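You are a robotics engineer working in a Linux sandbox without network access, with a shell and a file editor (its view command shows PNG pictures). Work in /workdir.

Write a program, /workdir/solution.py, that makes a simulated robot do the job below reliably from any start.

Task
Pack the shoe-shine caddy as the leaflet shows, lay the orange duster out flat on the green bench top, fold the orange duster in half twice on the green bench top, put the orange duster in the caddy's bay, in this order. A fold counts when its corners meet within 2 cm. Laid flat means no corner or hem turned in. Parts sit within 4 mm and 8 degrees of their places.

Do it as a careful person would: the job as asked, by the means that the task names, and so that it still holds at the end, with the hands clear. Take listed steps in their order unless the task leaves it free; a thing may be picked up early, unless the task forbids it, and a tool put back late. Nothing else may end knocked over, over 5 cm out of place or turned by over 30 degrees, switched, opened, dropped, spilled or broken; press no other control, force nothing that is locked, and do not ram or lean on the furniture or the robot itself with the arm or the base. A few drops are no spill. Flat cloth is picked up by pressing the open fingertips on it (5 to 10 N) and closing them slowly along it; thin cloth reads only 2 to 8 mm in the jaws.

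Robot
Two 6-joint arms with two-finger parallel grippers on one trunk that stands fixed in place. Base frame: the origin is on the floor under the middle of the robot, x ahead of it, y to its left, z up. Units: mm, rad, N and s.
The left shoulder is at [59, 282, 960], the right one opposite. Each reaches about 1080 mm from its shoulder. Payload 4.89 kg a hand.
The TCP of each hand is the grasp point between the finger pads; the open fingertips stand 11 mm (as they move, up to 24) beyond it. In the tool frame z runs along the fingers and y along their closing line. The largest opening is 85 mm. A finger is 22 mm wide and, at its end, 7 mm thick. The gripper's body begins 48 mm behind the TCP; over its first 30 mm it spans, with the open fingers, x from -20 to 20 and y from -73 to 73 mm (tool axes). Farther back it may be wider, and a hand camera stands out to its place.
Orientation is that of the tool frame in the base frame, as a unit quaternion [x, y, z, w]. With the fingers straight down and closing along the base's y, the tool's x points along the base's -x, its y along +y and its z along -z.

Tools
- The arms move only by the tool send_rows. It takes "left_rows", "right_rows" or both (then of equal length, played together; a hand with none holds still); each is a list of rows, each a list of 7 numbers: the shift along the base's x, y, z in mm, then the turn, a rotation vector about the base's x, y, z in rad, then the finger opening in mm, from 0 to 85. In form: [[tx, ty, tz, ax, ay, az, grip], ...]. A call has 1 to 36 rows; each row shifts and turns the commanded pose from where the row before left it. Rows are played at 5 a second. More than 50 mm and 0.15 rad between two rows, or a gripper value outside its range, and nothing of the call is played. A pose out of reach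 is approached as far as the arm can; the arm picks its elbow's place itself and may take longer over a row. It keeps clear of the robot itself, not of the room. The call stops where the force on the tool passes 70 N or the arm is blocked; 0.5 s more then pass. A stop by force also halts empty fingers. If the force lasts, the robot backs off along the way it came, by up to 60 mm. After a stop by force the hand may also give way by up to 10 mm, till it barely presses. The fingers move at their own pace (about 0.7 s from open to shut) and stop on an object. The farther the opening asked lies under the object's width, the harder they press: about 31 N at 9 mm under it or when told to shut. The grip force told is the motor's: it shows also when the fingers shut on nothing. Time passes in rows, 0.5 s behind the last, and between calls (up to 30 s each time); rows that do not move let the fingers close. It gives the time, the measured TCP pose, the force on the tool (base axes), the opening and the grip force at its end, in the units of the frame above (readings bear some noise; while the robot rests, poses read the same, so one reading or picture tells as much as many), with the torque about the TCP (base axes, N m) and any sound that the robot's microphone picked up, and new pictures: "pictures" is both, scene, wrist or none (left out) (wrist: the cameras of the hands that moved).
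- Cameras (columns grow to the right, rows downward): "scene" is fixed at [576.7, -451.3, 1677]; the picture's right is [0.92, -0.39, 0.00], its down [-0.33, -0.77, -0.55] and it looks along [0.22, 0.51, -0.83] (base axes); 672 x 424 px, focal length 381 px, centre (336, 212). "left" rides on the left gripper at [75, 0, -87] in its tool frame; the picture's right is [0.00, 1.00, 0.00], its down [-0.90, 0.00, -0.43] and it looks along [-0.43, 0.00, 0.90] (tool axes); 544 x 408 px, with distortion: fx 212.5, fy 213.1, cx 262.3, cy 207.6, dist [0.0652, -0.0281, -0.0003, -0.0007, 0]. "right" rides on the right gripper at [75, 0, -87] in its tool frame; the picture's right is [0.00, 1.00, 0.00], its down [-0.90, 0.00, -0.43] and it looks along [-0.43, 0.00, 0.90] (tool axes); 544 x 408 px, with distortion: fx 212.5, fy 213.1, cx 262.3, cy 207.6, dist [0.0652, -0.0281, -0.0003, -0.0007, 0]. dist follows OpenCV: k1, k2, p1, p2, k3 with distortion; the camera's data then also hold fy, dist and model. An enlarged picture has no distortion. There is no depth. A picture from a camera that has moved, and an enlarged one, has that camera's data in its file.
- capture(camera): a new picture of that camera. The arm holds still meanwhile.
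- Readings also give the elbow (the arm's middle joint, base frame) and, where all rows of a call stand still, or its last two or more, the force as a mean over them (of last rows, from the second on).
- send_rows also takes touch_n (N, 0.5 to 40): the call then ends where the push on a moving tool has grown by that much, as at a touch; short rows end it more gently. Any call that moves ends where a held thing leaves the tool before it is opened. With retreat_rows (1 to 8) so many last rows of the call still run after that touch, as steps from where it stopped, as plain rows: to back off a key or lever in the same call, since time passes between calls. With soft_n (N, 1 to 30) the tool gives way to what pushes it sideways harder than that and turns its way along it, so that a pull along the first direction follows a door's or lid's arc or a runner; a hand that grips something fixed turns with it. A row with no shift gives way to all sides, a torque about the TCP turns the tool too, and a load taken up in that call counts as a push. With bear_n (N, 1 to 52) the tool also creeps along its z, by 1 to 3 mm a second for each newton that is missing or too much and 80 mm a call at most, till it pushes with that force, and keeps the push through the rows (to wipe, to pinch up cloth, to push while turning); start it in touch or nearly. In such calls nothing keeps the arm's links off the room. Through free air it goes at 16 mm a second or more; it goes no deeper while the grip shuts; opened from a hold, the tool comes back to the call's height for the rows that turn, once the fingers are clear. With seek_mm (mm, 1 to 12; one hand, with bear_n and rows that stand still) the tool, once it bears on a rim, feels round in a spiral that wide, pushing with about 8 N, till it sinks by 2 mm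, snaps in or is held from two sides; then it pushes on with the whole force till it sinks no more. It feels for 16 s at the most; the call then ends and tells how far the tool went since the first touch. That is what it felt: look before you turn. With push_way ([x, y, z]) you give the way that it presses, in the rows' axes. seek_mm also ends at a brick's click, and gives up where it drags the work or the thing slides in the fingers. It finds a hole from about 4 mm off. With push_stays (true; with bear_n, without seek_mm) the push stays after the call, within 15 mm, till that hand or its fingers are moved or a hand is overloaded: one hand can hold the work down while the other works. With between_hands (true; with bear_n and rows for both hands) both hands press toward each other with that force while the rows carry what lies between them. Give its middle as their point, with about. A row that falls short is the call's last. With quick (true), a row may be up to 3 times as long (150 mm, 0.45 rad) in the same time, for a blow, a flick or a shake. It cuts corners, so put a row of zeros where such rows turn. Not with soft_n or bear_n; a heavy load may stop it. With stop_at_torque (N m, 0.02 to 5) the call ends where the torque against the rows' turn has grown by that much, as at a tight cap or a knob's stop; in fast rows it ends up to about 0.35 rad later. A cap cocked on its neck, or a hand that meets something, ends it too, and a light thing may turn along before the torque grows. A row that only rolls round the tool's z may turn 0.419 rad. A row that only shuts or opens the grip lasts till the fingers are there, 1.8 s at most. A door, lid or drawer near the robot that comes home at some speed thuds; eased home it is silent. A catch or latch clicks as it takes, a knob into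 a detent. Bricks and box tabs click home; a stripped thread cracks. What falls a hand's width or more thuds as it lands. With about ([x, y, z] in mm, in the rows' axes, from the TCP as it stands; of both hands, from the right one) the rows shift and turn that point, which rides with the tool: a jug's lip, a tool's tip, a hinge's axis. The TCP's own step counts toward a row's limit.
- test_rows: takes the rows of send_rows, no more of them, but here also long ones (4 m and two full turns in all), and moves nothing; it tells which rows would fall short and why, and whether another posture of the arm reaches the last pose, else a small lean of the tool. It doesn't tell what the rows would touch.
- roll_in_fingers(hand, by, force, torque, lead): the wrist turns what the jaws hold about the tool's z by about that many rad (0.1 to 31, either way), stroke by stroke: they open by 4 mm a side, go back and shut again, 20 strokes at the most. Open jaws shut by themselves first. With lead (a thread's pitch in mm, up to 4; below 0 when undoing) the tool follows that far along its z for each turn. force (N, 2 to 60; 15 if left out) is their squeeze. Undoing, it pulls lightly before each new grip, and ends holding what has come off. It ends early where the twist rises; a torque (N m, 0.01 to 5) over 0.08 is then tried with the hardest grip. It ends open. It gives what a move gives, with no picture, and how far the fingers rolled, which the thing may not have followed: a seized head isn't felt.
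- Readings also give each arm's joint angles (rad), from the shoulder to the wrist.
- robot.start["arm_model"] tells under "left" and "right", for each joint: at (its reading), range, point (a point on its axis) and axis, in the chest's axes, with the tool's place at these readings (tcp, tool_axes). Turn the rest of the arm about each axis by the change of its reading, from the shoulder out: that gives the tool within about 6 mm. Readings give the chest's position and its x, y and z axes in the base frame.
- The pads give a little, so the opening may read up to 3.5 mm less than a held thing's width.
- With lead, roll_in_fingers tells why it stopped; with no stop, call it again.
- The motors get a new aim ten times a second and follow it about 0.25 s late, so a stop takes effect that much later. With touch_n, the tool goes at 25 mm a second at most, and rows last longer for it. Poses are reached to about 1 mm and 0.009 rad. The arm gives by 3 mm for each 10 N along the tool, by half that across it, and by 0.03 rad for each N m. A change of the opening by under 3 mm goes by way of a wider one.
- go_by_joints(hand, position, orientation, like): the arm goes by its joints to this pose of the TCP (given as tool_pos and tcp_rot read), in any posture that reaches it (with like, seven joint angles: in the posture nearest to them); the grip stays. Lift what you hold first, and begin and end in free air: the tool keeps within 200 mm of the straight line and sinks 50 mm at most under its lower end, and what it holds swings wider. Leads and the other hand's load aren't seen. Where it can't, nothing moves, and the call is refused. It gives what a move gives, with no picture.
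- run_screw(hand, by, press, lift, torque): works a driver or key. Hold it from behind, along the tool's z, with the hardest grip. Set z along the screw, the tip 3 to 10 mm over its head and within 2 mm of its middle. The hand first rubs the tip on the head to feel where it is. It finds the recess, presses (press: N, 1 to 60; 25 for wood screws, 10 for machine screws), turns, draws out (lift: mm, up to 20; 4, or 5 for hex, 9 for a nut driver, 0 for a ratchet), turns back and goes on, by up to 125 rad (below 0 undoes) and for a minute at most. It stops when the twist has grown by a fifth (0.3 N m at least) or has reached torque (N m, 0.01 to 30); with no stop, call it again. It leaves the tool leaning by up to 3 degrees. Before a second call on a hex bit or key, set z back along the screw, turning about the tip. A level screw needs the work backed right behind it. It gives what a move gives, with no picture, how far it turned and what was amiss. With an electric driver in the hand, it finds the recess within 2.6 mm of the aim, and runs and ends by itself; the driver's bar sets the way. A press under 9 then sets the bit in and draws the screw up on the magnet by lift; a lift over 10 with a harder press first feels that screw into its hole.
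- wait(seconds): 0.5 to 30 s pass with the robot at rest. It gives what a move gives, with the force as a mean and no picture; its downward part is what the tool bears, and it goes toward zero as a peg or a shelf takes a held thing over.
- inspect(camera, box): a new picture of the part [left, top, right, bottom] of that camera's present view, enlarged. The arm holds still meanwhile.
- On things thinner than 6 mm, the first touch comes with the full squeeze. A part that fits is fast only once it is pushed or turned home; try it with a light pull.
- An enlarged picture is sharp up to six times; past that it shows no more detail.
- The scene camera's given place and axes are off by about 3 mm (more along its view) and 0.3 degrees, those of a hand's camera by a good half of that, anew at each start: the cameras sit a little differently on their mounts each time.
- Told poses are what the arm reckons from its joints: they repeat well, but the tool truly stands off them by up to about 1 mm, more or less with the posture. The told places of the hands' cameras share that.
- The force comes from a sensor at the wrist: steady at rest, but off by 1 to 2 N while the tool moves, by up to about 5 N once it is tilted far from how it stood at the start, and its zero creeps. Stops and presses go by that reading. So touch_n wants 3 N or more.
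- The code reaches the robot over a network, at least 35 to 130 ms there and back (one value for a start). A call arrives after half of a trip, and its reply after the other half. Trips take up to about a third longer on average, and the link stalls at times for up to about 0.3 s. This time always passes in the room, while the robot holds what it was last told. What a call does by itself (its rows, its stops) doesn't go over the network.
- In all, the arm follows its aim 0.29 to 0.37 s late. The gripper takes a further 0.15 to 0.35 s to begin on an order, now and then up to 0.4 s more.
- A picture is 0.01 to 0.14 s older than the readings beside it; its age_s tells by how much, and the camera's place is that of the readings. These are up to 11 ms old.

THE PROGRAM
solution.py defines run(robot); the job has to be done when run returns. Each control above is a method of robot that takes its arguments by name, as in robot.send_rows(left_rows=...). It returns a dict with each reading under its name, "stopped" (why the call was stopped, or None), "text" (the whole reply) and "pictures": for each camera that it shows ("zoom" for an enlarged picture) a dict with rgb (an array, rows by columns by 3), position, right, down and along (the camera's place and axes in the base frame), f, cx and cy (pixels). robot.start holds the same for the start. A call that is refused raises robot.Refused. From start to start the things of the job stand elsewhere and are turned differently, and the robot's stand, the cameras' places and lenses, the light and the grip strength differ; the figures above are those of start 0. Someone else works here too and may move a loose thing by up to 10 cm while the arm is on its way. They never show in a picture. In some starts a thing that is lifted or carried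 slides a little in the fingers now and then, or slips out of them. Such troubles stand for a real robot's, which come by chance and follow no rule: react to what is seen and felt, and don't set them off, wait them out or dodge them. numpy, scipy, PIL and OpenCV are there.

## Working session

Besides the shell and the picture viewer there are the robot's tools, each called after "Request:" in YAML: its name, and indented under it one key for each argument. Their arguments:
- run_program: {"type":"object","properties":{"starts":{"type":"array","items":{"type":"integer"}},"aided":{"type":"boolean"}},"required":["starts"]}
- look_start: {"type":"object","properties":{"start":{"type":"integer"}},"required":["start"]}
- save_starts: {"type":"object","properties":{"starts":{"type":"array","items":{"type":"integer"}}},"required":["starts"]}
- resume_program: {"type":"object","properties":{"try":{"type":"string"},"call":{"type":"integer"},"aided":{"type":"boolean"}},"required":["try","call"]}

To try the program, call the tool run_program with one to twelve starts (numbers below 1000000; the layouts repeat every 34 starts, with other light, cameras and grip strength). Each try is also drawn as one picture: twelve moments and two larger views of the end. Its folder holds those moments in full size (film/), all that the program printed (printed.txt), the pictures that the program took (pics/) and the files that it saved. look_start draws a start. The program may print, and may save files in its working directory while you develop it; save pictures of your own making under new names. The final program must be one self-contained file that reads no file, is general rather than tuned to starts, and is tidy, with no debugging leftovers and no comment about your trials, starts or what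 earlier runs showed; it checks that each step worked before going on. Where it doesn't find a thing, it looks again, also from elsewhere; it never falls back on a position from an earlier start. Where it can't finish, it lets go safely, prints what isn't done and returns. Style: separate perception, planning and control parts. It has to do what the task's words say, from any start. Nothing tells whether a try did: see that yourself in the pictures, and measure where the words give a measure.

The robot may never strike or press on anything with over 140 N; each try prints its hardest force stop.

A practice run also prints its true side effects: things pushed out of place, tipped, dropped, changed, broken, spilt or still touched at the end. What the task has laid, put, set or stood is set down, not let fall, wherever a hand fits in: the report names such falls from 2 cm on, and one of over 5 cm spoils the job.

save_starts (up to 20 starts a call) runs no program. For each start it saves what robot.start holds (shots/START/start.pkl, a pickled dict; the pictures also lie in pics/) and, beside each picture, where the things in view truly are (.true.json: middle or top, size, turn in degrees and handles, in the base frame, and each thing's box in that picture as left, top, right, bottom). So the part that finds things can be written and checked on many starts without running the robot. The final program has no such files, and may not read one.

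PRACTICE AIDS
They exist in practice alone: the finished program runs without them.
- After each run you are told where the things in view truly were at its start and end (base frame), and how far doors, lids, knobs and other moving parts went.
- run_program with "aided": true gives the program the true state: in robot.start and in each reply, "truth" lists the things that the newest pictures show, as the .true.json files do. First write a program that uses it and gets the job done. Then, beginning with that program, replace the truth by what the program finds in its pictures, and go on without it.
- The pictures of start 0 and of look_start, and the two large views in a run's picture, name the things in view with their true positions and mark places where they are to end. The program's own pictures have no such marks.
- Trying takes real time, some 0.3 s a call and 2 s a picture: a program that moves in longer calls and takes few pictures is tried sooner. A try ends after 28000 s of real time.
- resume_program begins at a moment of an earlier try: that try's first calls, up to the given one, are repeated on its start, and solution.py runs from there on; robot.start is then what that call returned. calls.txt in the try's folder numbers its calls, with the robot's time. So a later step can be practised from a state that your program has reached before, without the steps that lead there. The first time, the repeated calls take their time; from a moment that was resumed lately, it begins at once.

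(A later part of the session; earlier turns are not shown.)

Request:
run_program:
  starts: [307,308,309,310,311,312,313,315,316,317,319,323]
  aided: true

```text
start 307: the program ran to its end; ended at 929 s after 378 calls; force stops 0; side effects: none; picture: runs/111_start307/film.png
truly, at the start (base frame, mm): black wax tin middle [677.0, -275.0, 753.0], turned 169.0 degrees; brown wax tin middle [339.0, -584.0, 753.0], turned 58.0 degrees; cream wax tin middle [659.0, -384.0, 753.0], turned 124.0 degrees; black dauber middle [540.0, -263.0, 768.0], turned -1.0 degrees; brown dauber middle [447.0, -262.0, 768.0], turned -107.0 degrees; cream dauber middle [614.0, -275.0, 768.0], turned 22.0 degrees; blue cream pot middle [555.0, -454.0, 763.0], turned -143.0 degrees; red cream pot middle [333.0, -419.0, 763.0], turned -132.0 degrees; black buffing brush middle [359.0, -297.0, 758.0], turned 46.0 degrees; brown buffing brush middle [423.0, -402.0, 758.0], turned 7.0 degrees; orange duster middle [448.0, 146.0, 758.0], its own corners [[555.0, 169.0, 784.0], [494.0, 78.0, 742.0], [459.0, 98.0, 761.0], [400.0, 259.0, 747.0]], 30% lying open; green bench top top [630.0, 0.0, 740.0], turned -90.0 degrees; caddy's bay top [402.0, -110.0, 752.0], turned -90.0 degrees; shoe-shine caddy middle [495.0, -110.0, 758.0], turned -90.0 degrees; leaflet middle [841.0, -80.0, 873.0], turned -87.0 degrees
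truly, at the end (base frame, mm): black wax tin middle [677.0, -275.0, 753.0], turned 169.0 degrees; brown wax tin middle [339.0, -584.0, 753.0], turned 58.0 degrees; cream wax tin middle [659.0, -384.0, 753.0], turned 124.0 degrees; black dauber middle [540.0, -263.0, 768.0], turned -1.0 degrees; brown dauber middle [447.0, -262.0, 768.0], turned -107.0 degrees; cream dauber middle [614.0, -275.0, 768.0], turned 22.0 degrees; blue cream pot middle [555.0, -454.0, 763.0], turned -143.0 degrees; red cream pot middle [333.0, -419.0, 763.0], turned -132.0 degrees; black buffing brush middle [359.0, -297.0, 758.0], turned 46.0 degrees; brown buffing brush middle [423.0, -402.0, 758.0], turned 7.0 degrees; orange duster middle [528.0, 253.0, 742.0], its own corners [[610.0, 78.0, 741.0], [362.0, 179.0, 761.0], [446.0, 430.0, 745.0], [702.0, 338.0, 741.0]], 100% lying open; green bench top top [630.0, 0.0, 740.0], turned -90.0 degrees; caddy's bay top [402.0, -110.0, 752.0], turned -90.0 degrees

start 308: the program ran to its end; ended at 902 s after 386 calls; force stops 0; side effects: none; picture: runs/111_start308/film.png
truly, at the start (base frame, mm): black wax tin middle [794.0, -361.0, 753.0], turned -137.0 degrees; brown wax tin middle [656.0, -253.0, 753.0], turned -10.0 degrees; cream wax tin middle [1048.0, -280.0, 753.0], turned -107.0 degrees; black dauber middle [892.0, -260.0, 768.0], turned 122.0 degrees; brown dauber middle [695.0, -320.0, 768.0], turned 143.0 degrees; cream dauber middle [676.0, -435.0, 768.0], turned 160.0 degrees; blue cream pot middle [750.0, -489.0, 763.0], turned -116.0 degrees; red cream pot middle [625.0, -330.0, 763.0], turned 87.0 degrees; black buffing brush middle [774.0, -265.0, 758.0], turned 3.0 degrees; brown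 buffing brush middle [920.0, -412.0, 758.0], turned 37.0 degrees; orange duster middle [789.0, 240.0, 755.0], its own corners [[868.0, 308.0, 745.0], [863.0, 229.0, 741.0], [800.0, 120.0, 774.0], [672.0, 299.0, 745.0]], 37% lying open; green bench top top [930.0, 100.0, 740.0], turned -90.0 degrees; caddy's bay top [702.0, -10.0, 752.0], turned -90.0 degrees; shoe-shine caddy middle [795.0, -10.0, 758.0], turned -90.0 degrees
truly, at the end (base frame, mm): black wax tin middle [794.0, -361.0, 753.0], turned -137.0 degrees; brown wax tin middle [656.0, -253.0, 753.0], turned -10.0 degrees; cream wax tin middle [1048.0, -280.0, 753.0], turned -107.0 degrees; black dauber middle [892.0, -260.0, 768.0], turned 122.0 degrees; brown dauber middle [695.0, -320.0, 768.0], turned 143.0 degrees; cream dauber middle [676.0, -435.0, 768.0], turned 160.0 degrees; red cream pot middle [625.0, -330.0, 763.0], turned 87.0 degrees; black buffing brush middle [774.0, -265.0, 758.0], turned 3.0 degrees; brown buffing brush middle [920.0, -412.0, 758.0], turned 37.0 degrees; orange duster middle [740.0, 340.0, 750.0], its own corners [[776.0, 473.0, 742.0], [697.0, 308.0, 754.0], [676.0, 264.0, 754.0], [653.0, 266.0, 749.0]], 35% lying open; green bench top top [930.0, 100.0, 740.0], turned -90.0 degrees; caddy's bay top [702.0, -10.0, 752.0], turned -90.0 degrees

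start 309: the program ran to its end; ended at 964 s after 402 calls; force stops 0; side effects: none; picture: runs/111_start309/film.png
truly, at the start (base frame, mm): black wax tin middle [530.0, -331.0, 753.0], turned -113.0 degrees; brown wax tin middle [490.0, -243.0, 753.0], turned -152.0 degrees; cream wax tin middle [780.0, -351.0, 753.0], turned -39.0 degrees; black dauber middle [510.0, -400.0, 768.0], turned -33.0 degrees; brown dauber middle [599.0, -345.0, 768.0], turned 76.0 degrees; cream dauber middle [649.0, -280.0, 768.0], turned -24.0 degrees; blue cream pot middle [874.0, -359.0, 763.0], turned 9.0 degrees; red cream pot middle [531.0, -493.0, 763.0], turned 97.0 degrees; black buffing brush middle [811.0, -261.0, 758.0], turned 173.0 degrees; brown buffing brush middle [662.0, -496.0, 758.0], turned 102.0 degrees; orange duster middle [575.0, 273.0, 760.0], its own corners [[664.0, 312.0, 752.0], [645.0, 230.0, 742.0], [611.0, 241.0, 766.0], [478.0, 357.0, 741.0]], 28% lying open; green bench top top [780.0, 50.0, 740.0], turned -90.0 degrees; caddy's bay top [552.0, -60.0, 752.0], turned -90.0 degrees; shoe-shine caddy middle [645.0, -60.0, 758.0], turned -90.0 degrees
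truly, at the end (base frame, mm): black wax tin middle [530.0, -331.0, 753.0], turned -113.0 degrees; brown wax tin middle [490.0, -243.0, 753.0], turned -152.0 degrees; cream wax tin middle [780.0, -351.0, 753.0], turned -39.0 degrees; black dauber middle [510.0, -400.0, 768.0], turned -33.0 degrees; brown dauber middle [599.0, -345.0, 768.0], turned 76.0 degrees; cream dauber middle [649.0, -280.0, 768.0], turned -24.0 degrees; blue cream pot middle [874.0, -359.0, 763.0], turned 9.0 degrees; red cream pot middle [531.0, -493.0, 763.0], turned 97.0 degrees; black buffing brush middle [811.0, -261.0, 758.0], turned 173.0 degrees; brown buffing brush middle [662.0, -496.0, 758.0], turned 102.0 degrees; orange duster middle [585.0, 399.0, 745.0], its own corners [[524.0, 454.0, 742.0], [529.0, 476.0, 741.0], [528.0, 470.0, 748.0], [540.0, 470.0, 754.0]], 27% lying open; green bench top top [780.0, 50.0, 740.0], turned -90.0 degrees; caddy's bay top [552.0, -60.0, 752.0], turned -90.0 degrees

start 310: the program ran to its end; ended at 987 s after 390 calls; force stops 0; side effects: none; picture: runs/111_start310/film.png
truly, at the start (base frame, mm): black wax tin middle [537.0, -234.0, 753.0], turned -75.0 degrees; brown wax tin middle [432.0, -182.0, 753.0], turned -95.0 degrees; cream wax tin middle [706.0, -188.0, 753.0], turned -79.0 degrees; black dauber middle [473.0, -275.0, 768.0], turned 114.0 degrees; brown dauber middle [429.0, -257.0, 768.0], turned 0.0 degrees; cream dauber middle [871.0, -229.0, 768.0], turned 145.0 degrees; blue cream pot middle [538.0, -308.0, 763.0], turned 34.0 degrees; red cream pot middle [456.0, -363.0, 763.0], turned -6.0 degrees; black buffing brush middle [798.0, -309.0, 758.0], turned -176.0 degrees; brown buffing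 brush middle [573.0, -426.0, 758.0], turned 36.0 degrees; orange duster middle [626.0, 339.0, 758.0], its own corners [[653.0, 451.0, 741.0], [696.0, 310.0, 748.0], [659.0, 290.0, 766.0], [533.0, 413.0, 746.0]], 30% lying open; green bench top top [730.0, 100.0, 740.0], turned -90.0 degrees; caddy's bay top [502.0, -10.0, 752.0], turned -90.0 degrees; shoe-shine caddy middle [595.0, -10.0, 758.0], turned -90.0 degrees
truly, at the end (base frame, mm): black wax tin middle [537.0, -234.0, 753.0], turned -75.0 degrees; brown wax tin middle [432.0, -182.0, 753.0], turned -95.0 degrees; cream wax tin middle [706.0, -188.0, 753.0], turned -79.0 degrees; black dauber middle [473.0, -275.0, 768.0], turned 114.0 degrees; brown dauber middle [429.0, -257.0, 768.0], turned 0.0 degrees; cream dauber middle [871.0, -229.0, 768.0], turned 145.0 degrees; blue cream pot middle [538.0, -308.0, 763.0], turned 34.0 degrees; red cream pot middle [456.0, -363.0, 763.0], turned -6.0 degrees; black buffing brush middle [798.0, -309.0, 758.0], turned -176.0 degrees; brown buffing brush middle [573.0, -426.0, 758.0], turned 36.0 degrees; orange duster middle [490.0, 334.0, 743.0], its own corners [[415.0, 461.0, 753.0], [445.0, 198.0, 751.0], [435.0, 196.0, 741.0], [416.0, 463.0, 751.0]], 51% lying open; green bench top top [730.0, 100.0, 740.0], turned -90.0 degrees; caddy's bay top [502.0, -10.0, 752.0], turned -90.0 degrees

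start 311: the program ran to its end; ended at 888 s after 364 calls; force stops 0; side effects: none; picture: runs/111_start311/film.png
truly, at the start (base frame, mm): black wax tin middle [740.0, -289.0, 753.0], turned 111.0 degrees; brown wax tin middle [632.0, -232.0, 753.0], turned 25.0 degrees; cream wax tin middle [611.0, -493.0, 753.0], turned 99.0 degrees; black dauber middle [674.0, -337.0, 768.0], turned 60.0 degrees; brown dauber middle [763.0, -493.0, 768.0], turned -91.0 degrees; cream dauber middle [735.0, -379.0, 768.0], turned -154.0 degrees; blue cream pot middle [852.0, -232.0, 763.0], turned 149.0 degrees; red cream pot middle [542.0, -401.0, 763.0], turned -84.0 degrees; black buffing brush middle [617.0, -370.0, 758.0], turned -85.0 degrees; brown buffing brush middle [945.0, -428.0, 758.0], turned 100.0 degrees; orange duster middle [729.0, 315.0, 752.0], its own corners [[827.0, 404.0, 741.0], [786.0, 267.0, 741.0], [663.0, 199.0, 750.0], [670.0, 431.0, 745.0]], 44% lying open; green bench top top [880.0, 50.0, 740.0], turned -90.0 degrees; caddy's bay top [652.0, -60.0, 752.0], turned -90.0 degrees; shoe-shine caddy middle [745.0, -60.0, 758.0], turned -90.0 degrees
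truly, at the end (base frame, mm): black wax tin middle [740.0, -289.0, 753.0], turned 111.0 degrees; brown wax tin middle [632.0, -232.0, 753.0], turned 25.0 degrees; cream wax tin middle [611.0, -493.0, 753.0], turned 99.0 degrees; black dauber middle [674.0, -337.0, 768.0], turned 60.0 degrees; brown dauber middle [763.0, -493.0, 768.0], turned -91.0 degrees; cream dauber middle [735.0, -379.0, 768.0], turned -154.0 degrees; blue cream pot middle [852.0, -232.0, 763.0], turned 149.0 degrees; red cream pot middle [542.0, -401.0, 763.0], turned -84.0 degrees; black buffing brush middle [617.0, -370.0, 758.0], turned -85.0 degrees; brown buffing brush middle [945.0, -428.0, 758.0], turned 100.0 degrees; orange duster middle [648.0, 352.0, 751.0], its own corners [[671.0, 218.0, 743.0], [599.0, 282.0, 743.0], [707.0, 377.0, 741.0], [766.0, 454.0, 751.0]], 48% lying open; green bench top top [880.0, 50.0, 740.0], turned -90.0 degrees; caddy's bay top [652.0, -60.0, 752.0], turned -90.0 degrees

start 312: the program ran to its end; ended at 926 s after 347 calls; force stops 0; side effects: none; picture: runs/111_start312/film.png
truly, at the start (base frame, mm): black wax tin middle [541.0, -407.0, 753.0], turned 0.0 degrees; brown wax tin middle [321.0, -197.0, 753.0], turned -96.0 degrees; cream wax tin middle [453.0, -200.0, 753.0], turned 91.0 degrees; black dauber middle [378.0, -348.0, 768.0], turned -117.0 degrees; brown dauber middle [462.0, -143.0, 768.0], turned 77.0 degrees; cream dauber middle [436.0, -319.0, 768.0], turned -95.0 degrees; blue cream pot middle [248.0, -230.0, 763.0], turned 117.0 degrees; red cream pot middle [378.0, -288.0, 763.0], turned 116.0 degrees; black buffing brush middle [673.0, -194.0, 758.0], turned -9.0 degrees; brown buffing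 brush middle [601.0, -296.0, 758.0], turned 10.0 degrees; orange duster middle [396.0, 398.0, 759.0], its own corners [[453.0, 488.0, 749.0], [436.0, 341.0, 742.0], [419.0, 346.0, 741.0], [330.0, 493.0, 741.0]], 26% lying open; green bench top top [580.0, 150.0, 740.0], turned -90.0 degrees; caddy's bay top [352.0, 40.0, 752.0], turned -90.0 degrees; leaflet middle [798.0, 157.0, 873.0], turned -91.0 degrees
truly, at the end (base frame, mm): black wax tin middle [541.0, -407.0, 753.0], turned 0.0 degrees; brown wax tin middle [321.0, -197.0, 753.0], turned -96.0 degrees; cream wax tin middle [453.0, -200.0, 753.0], turned 91.0 degrees; black dauber middle [378.0, -348.0, 768.0], turned -117.0 degrees; brown dauber middle [462.0, -143.0, 768.0], turned 77.0 degrees; cream dauber middle [436.0, -319.0, 768.0], turned -95.0 degrees; blue cream pot middle [248.0, -230.0, 763.0], turned 117.0 degrees; red cream pot middle [378.0, -288.0, 763.0], turned 116.0 degrees; black buffing brush middle [673.0, -194.0, 758.0], turned -9.0 degrees; brown buffing brush middle [601.0, -296.0, 758.0], turned 10.0 degrees; orange duster middle [480.0, 331.0, 751.0], its own corners [[546.0, 332.0, 741.0], [564.0, 314.0, 741.0], [542.0, 298.0, 741.0], [546.0, 321.0, 741.0]], 25% lying open; green bench top top [580.0, 150.0, 740.0], turned -90.0 degrees; caddy's bay top [352.0, 40.0, 752.0], turned -90.0 degrees; leaflet middle [798.0, 157.0, 873.0], turned -91.0 degrees

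start 313: the program ran to its end; ended at 842 s after 363 calls; force stops 0; side effects: none; picture: runs/111_start313/film.png
truly, at the start (base frame, mm): black wax tin middle [837.0, -463.0, 753.0], turned -159.0 degrees; brown wax tin middle [562.0, -348.0, 753.0], turned -112.0 degrees; cream wax tin middle [734.0, -258.0, 753.0], turned 116.0 degrees; black dauber middle [832.0, -368.0, 768.0], turned 126.0 degrees; brown dauber middle [544.0, -481.0, 768.0], turned -160.0 degrees; cream dauber middle [617.0, -239.0, 768.0], turned 125.0 degrees; blue cream pot middle [700.0, -456.0, 763.0], turned 93.0 degrees; red cream pot middle [538.0, -425.0, 763.0], turned 82.0 degrees; black buffing brush middle [820.0, -282.0, 758.0], turned -72.0 degrees; brown buffing brush middle [895.0, -339.0, 758.0], turned -90.0 degrees; orange duster middle [666.0, 179.0, 759.0], its own corners [[754.0, 207.0, 745.0], [728.0, 145.0, 742.0], [691.0, 134.0, 754.0], [583.0, 270.0, 750.0]], 30% lying open; green bench top top [830.0, 50.0, 740.0], turned -90.0 degrees; caddy's bay top [602.0, -60.0, 752.0], turned -90.0 degrees
truly, at the end (base frame, mm): black wax tin middle [837.0, -463.0, 753.0], turned -159.0 degrees; brown wax tin middle [562.0, -348.0, 753.0], turned -112.0 degrees; cream wax tin middle [734.0, -258.0, 753.0], turned 116.0 degrees; black dauber middle [832.0, -368.0, 768.0], turned 126.0 degrees; brown dauber middle [544.0, -481.0, 768.0], turned -160.0 degrees; cream dauber middle [617.0, -239.0, 768.0], turned 125.0 degrees; blue cream pot middle [700.0, -456.0, 763.0], turned 93.0 degrees; red cream pot middle [538.0, -425.0, 763.0], turned 82.0 degrees; black buffing brush middle [820.0, -282.0, 758.0], turned -72.0 degrees; brown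 buffing brush middle [895.0, -339.0, 758.0], turned -90.0 degrees; orange duster middle [661.0, 350.0, 746.0], its own corners [[644.0, 216.0, 743.0], [738.0, 457.0, 741.0], [740.0, 454.0, 741.0], [645.0, 209.0, 741.0]], 45% lying open; green bench top top [830.0, 50.0, 740.0], turned -90.0 degrees; caddy's bay top [602.0, -60.0, 752.0], turned -90.0 degrees

start 315: the program ran to its end; ended at 796 s after 330 calls; force stops 0; side effects: none; picture: runs/111_start315/film.png
truly, at the start (base frame, mm): black wax tin middle [546.0, -185.0, 753.0], turned -19.0 degrees; brown wax tin middle [401.0, -226.0, 753.0], turned -3.0 degrees; cream wax tin middle [392.0, -349.0, 753.0], turned -175.0 degrees; black dauber middle [556.0, -292.0, 768.0], turned -146.0 degrees; brown dauber middle [363.0, -470.0, 768.0], turned 45.0 degrees; cream dauber middle [355.0, -418.0, 768.0], turned 136.0 degrees; blue cream pot middle [501.0, -452.0, 763.0], turned -22.0 degrees; red cream pot middle [304.0, -349.0, 763.0], turned -15.0 degrees; black buffing brush middle [659.0, -194.0, 758.0], turned 90.0 degrees; brown buffing brush middle [658.0, -369.0, 758.0], turned 150.0 degrees; orange duster middle [512.0, 252.0, 758.0], its own corners [[578.0, 350.0, 768.0], [575.0, 195.0, 741.0], [539.0, 190.0, 741.0], [408.0, 297.0, 755.0]], 29% lying open; green bench top top [630.0, 100.0, 740.0], turned -90.0 degrees; caddy's bay top [402.0, -10.0, 752.0], turned -90.0 degrees; shoe-shine caddy middle [495.0, -10.0, 758.0], turned -90.0 degrees; leaflet middle [839.0, -85.0, 873.0], turned -80.0 degrees
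truly, at the end (base frame, mm): black wax tin middle [546.0, -185.0, 753.0], turned -19.0 degrees; brown wax tin middle [401.0, -226.0, 753.0], turned -3.0 degrees; cream wax tin middle [392.0, -349.0, 753.0], turned -175.0 degrees; black dauber middle [556.0, -292.0, 768.0], turned -146.0 degrees; brown dauber middle [363.0, -470.0, 768.0], turned 45.0 degrees; cream dauber middle [355.0, -418.0, 768.0], turned 136.0 degrees; blue cream pot middle [501.0, -452.0, 763.0], turned -22.0 degrees; red cream pot middle [304.0, -349.0, 763.0], turned -15.0 degrees; black buffing brush middle [659.0, -194.0, 758.0], turned 90.0 degrees; brown buffing brush middle [658.0, -369.0, 758.0], turned 150.0 degrees; orange duster middle [434.0, 427.0, 749.0], its own corners [[381.0, 552.0, 741.0], [401.0, 400.0, 741.0], [379.0, 254.0, 743.0], [531.0, 415.0, 743.0]], 37% lying open; green bench top top [630.0, 100.0, 740.0], turned -90.0 degrees; caddy's bay top [402.0, -10.0, 752.0], turned -90.0 degrees

start 316: the program ran to its end; ended at 981 s after 431 calls; force stops 0; side effects: none; picture: runs/111_start316/film.png
truly, at the start (base frame, mm): black wax tin middle [805.0, -442.0, 753.0], turned 154.0 degrees; brown wax tin middle [693.0, -393.0, 753.0], turned 144.0 degrees; cream wax tin middle [698.0, -171.0, 753.0], turned 87.0 degrees; black dauber middle [673.0, -299.0, 768.0], turned 36.0 degrees; brown dauber middle [613.0, -183.0, 768.0], turned 88.0 degrees; cream dauber middle [884.0, -366.0, 768.0], turned 140.0 degrees; blue cream pot middle [558.0, -225.0, 763.0], turned -58.0 degrees; red cream pot middle [620.0, -315.0, 763.0], turned -85.0 degrees; black buffing brush middle [796.0, -203.0, 758.0], turned -148.0 degrees; brown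 buffing brush middle [771.0, -303.0, 758.0], turned -15.0 degrees; orange duster middle [632.0, 310.0, 759.0], its own corners [[712.0, 373.0, 754.0], [700.0, 288.0, 753.0], [634.0, 184.0, 744.0], [522.0, 362.0, 748.0]], 34% lying open; green bench top top [830.0, 100.0, 740.0], turned -90.0 degrees; caddy's bay top [602.0, -10.0, 752.0], turned -90.0 degrees; shoe-shine caddy middle [695.0, -10.0, 758.0], turned -90.0 degrees
truly, at the end (base frame, mm): black wax tin middle [805.0, -442.0, 753.0], turned 154.0 degrees; brown wax tin middle [693.0, -393.0, 753.0], turned 144.0 degrees; cream wax tin middle [698.0, -171.0, 753.0], turned 87.0 degrees; black dauber middle [673.0, -299.0, 768.0], turned 36.0 degrees; brown dauber middle [613.0, -183.0, 768.0], turned 88.0 degrees; cream dauber middle [884.0, -366.0, 768.0], turned 140.0 degrees; blue cream pot middle [558.0, -225.0, 763.0], turned -58.0 degrees; red cream pot middle [620.0, -315.0, 763.0], turned -85.0 degrees; black buffing brush middle [796.0, -203.0, 758.0], turned -148.0 degrees; brown buffing brush middle [771.0, -303.0, 758.0], turned -15.0 degrees; orange duster middle [679.0, 458.0, 745.0], its own corners [[649.0, 536.0, 760.0], [644.0, 534.0, 758.0], [647.0, 538.0, 754.0], [646.0, 542.0, 741.0]], 27% lying open; green bench top top [830.0, 100.0, 740.0], turned -90.0 degrees; caddy's bay top [602.0, -10.0, 752.0], turned -90.0 degrees

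start 317: the program ran to its end; ended at 791 s after 336 calls; force stops 0; side effects: none; picture: runs/111_start317/film.png
truly, at the start (base frame, mm): black wax tin middle [814.0, -286.0, 753.0], turned 88.0 degrees; brown wax tin middle [756.0, -408.0, 753.0], turned 71.0 degrees; cream wax tin middle [889.0, -453.0, 753.0], turned 163.0 degrees; black dauber middle [679.0, -552.0, 768.0], turned 163.0 degrees; brown dauber middle [677.0, -342.0, 768.0], turned -52.0 degrees; cream dauber middle [713.0, -487.0, 768.0], turned 85.0 degrees; blue cream pot middle [837.0, -374.0, 763.0], turned -173.0 degrees; red cream pot middle [761.0, -508.0, 763.0], turned 84.0 degrees; black buffing brush middle [949.0, -284.0, 758.0], turned 31.0 degrees; brown buffing brush middle [1066.0, -384.0, 758.0], turned 42.0 degrees; orange duster middle [775.0, 156.0, 757.0], its own corners [[875.0, 199.0, 761.0], [830.0, 110.0, 745.0], [753.0, 41.0, 746.0], [697.0, 244.0, 748.0]], 33% lying open; green bench top top [980.0, 0.0, 740.0], turned -90.0 degrees; caddy's bay top [752.0, -110.0, 752.0], turned -90.0 degrees; shoe-shine caddy middle [845.0, -110.0, 758.0], turned -90.0 degrees
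truly, at the end (base frame, mm): black wax tin middle [814.0, -286.0, 753.0], turned 88.0 degrees; brown wax tin middle [756.0, -408.0, 753.0], turned 71.0 degrees; cream wax tin middle [889.0, -453.0, 753.0], turned 163.0 degrees; black dauber middle [679.0, -552.0, 768.0], turned 163.0 degrees; brown dauber middle [677.0, -342.0, 768.0], turned -52.0 degrees; cream dauber middle [713.0, -487.0, 768.0], turned 85.0 degrees; blue cream pot middle [837.0, -374.0, 763.0], turned -173.0 degrees; red cream pot middle [761.0, -508.0, 763.0], turned 84.0 degrees; black buffing brush middle [949.0, -284.0, 758.0], turned 31.0 degrees; brown buffing brush middle [1066.0, -384.0, 758.0], turned 42.0 degrees; orange duster middle [814.0, 251.0, 742.0], its own corners [[655.0, 147.0, 749.0], [717.0, 405.0, 754.0], [976.0, 359.0, 741.0], [903.0, 116.0, 741.0]], 99% lying open; green bench top top [980.0, 0.0, 740.0], turned -90.0 degrees; caddy's bay top [752.0, -110.0, 752.0], turned -90.0 degrees

start 319: the program ran to its end; ended at 976 s after 408 calls; force stops 0; side effects: none; picture: runs/111_start319/film.png
truly, at the start (base frame, mm): black wax tin middle [998.0, -140.0, 753.0], turned 164.0 degrees; brown wax tin middle [629.0, -208.0, 753.0], turned 65.0 degrees; cream wax tin middle [742.0, -139.0, 753.0], turned -25.0 degrees; black dauber middle [685.0, -322.0, 768.0], turned 161.0 degrees; brown dauber middle [775.0, -295.0, 768.0], turned -158.0 degrees; cream dauber middle [640.0, -319.0, 768.0], turned -84.0 degrees; blue cream pot middle [735.0, -218.0, 763.0], turned -39.0 degrees; red cream pot middle [829.0, -398.0, 763.0], turned -79.0 degrees; black buffing brush middle [816.0, -186.0, 758.0], turned -84.0 degrees; brown buffing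 brush middle [636.0, -122.0, 758.0], turned 4.0 degrees; orange duster middle [786.0, 364.0, 753.0], its own corners [[884.0, 463.0, 741.0], [845.0, 318.0, 741.0], [694.0, 244.0, 741.0], [721.0, 478.0, 748.0]], 46% lying open; green bench top top [930.0, 150.0, 740.0], turned -90.0 degrees; caddy's bay top [702.0, 40.0, 752.0], turned -90.0 degrees; shoe-shine caddy middle [795.0, 40.0, 758.0], turned -90.0 degrees
truly, at the end (base frame, mm): black wax tin middle [998.0, -140.0, 753.0], turned 164.0 degrees; brown wax tin middle [629.0, -208.0, 753.0], turned 65.0 degrees; cream wax tin middle [742.0, -139.0, 753.0], turned -25.0 degrees; black dauber middle [685.0, -322.0, 768.0], turned 161.0 degrees; brown dauber middle [775.0, -295.0, 768.0], turned -158.0 degrees; cream dauber middle [640.0, -319.0, 768.0], turned -84.0 degrees; blue cream pot middle [735.0, -218.0, 763.0], turned -39.0 degrees; red cream pot middle [829.0, -398.0, 763.0], turned -79.0 degrees; black buffing brush middle [816.0, -186.0, 758.0], turned -84.0 degrees; brown buffing brush middle [636.0, -122.0, 758.0], turned 4.0 degrees; orange duster middle [669.0, 461.0, 753.0], its own corners [[604.0, 380.0, 779.0], [621.0, 409.0, 761.0], [708.0, 532.0, 755.0], [726.0, 561.0, 755.0]], 25% lying open; green bench top top [930.0, 150.0, 740.0], turned -90.0 degrees; caddy's bay top [710.0, 38.0, 752.0], turned -93.0 degrees

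start 323: the program ran to its end; ended at 775 s after 336 calls; force stops 0; side effects: none; picture: runs/111_start323/film.png
truly, at the start (base frame, mm): black wax tin middle [788.0, -189.0, 753.0], turned -91.0 degrees; brown wax tin middle [492.0, -172.0, 753.0], turned -100.0 degrees; cream wax tin middle [705.0, -433.0, 753.0], turned -45.0 degrees; black dauber middle [604.0, -352.0, 768.0], turned 59.0 degrees; brown dauber middle [745.0, -245.0, 768.0], turned -77.0 degrees; cream dauber middle [588.0, -115.0, 768.0], turned 63.0 degrees; blue cream pot middle [563.0, -262.0, 763.0], turned -155.0 degrees; red cream pot middle [525.0, -343.0, 763.0], turned 104.0 degrees; black buffing brush middle [691.0, -193.0, 758.0], turned 89.0 degrees; brown buffing brush middle [814.0, -319.0, 758.0], turned 42.0 degrees; orange duster middle [651.0, 388.0, 758.0], its own corners [[688.0, 499.0, 741.0], [722.0, 341.0, 742.0], [685.0, 342.0, 741.0], [564.0, 459.0, 741.0]], 27% lying open; green bench top top [780.0, 150.0, 740.0], turned -90.0 degrees; caddy's bay top [552.0, 40.0, 752.0], turned -90.0 degrees; shoe-shine caddy middle [645.0, 40.0, 758.0], turned -90.0 degrees
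truly, at the end (base frame, mm): black wax tin middle [788.0, -189.0, 753.0], turned -91.0 degrees; brown wax tin middle [492.0, -172.0, 753.0], turned -100.0 degrees; cream wax tin middle [705.0, -433.0, 753.0], turned -45.0 degrees; black dauber middle [604.0, -352.0, 768.0], turned 59.0 degrees; brown dauber middle [745.0, -245.0, 768.0], turned -77.0 degrees; cream dauber middle [588.0, -115.0, 768.0], turned 63.0 degrees; blue cream pot middle [563.0, -262.0, 763.0], turned -155.0 degrees; red cream pot middle [525.0, -343.0, 763.0], turned 104.0 degrees; black buffing brush middle [691.0, -193.0, 758.0], turned 89.0 degrees; brown buffing brush middle [814.0, -319.0, 758.0], turned 42.0 degrees; orange duster middle [439.0, 580.0, 733.0], its own corners [[410.0, 642.0, 694.0], [411.0, 648.0, 697.0], [404.0, 642.0, 699.0], [417.0, 639.0, 690.0]], 21% lying open; green bench top top [780.0, 150.0, 740.0], turned -90.0 degrees; caddy's bay top [552.0, 40.0, 752.0], turned -90.0 degrees; leaflet middle [988.0, -15.0, 873.0], turned -80.0 degrees
```

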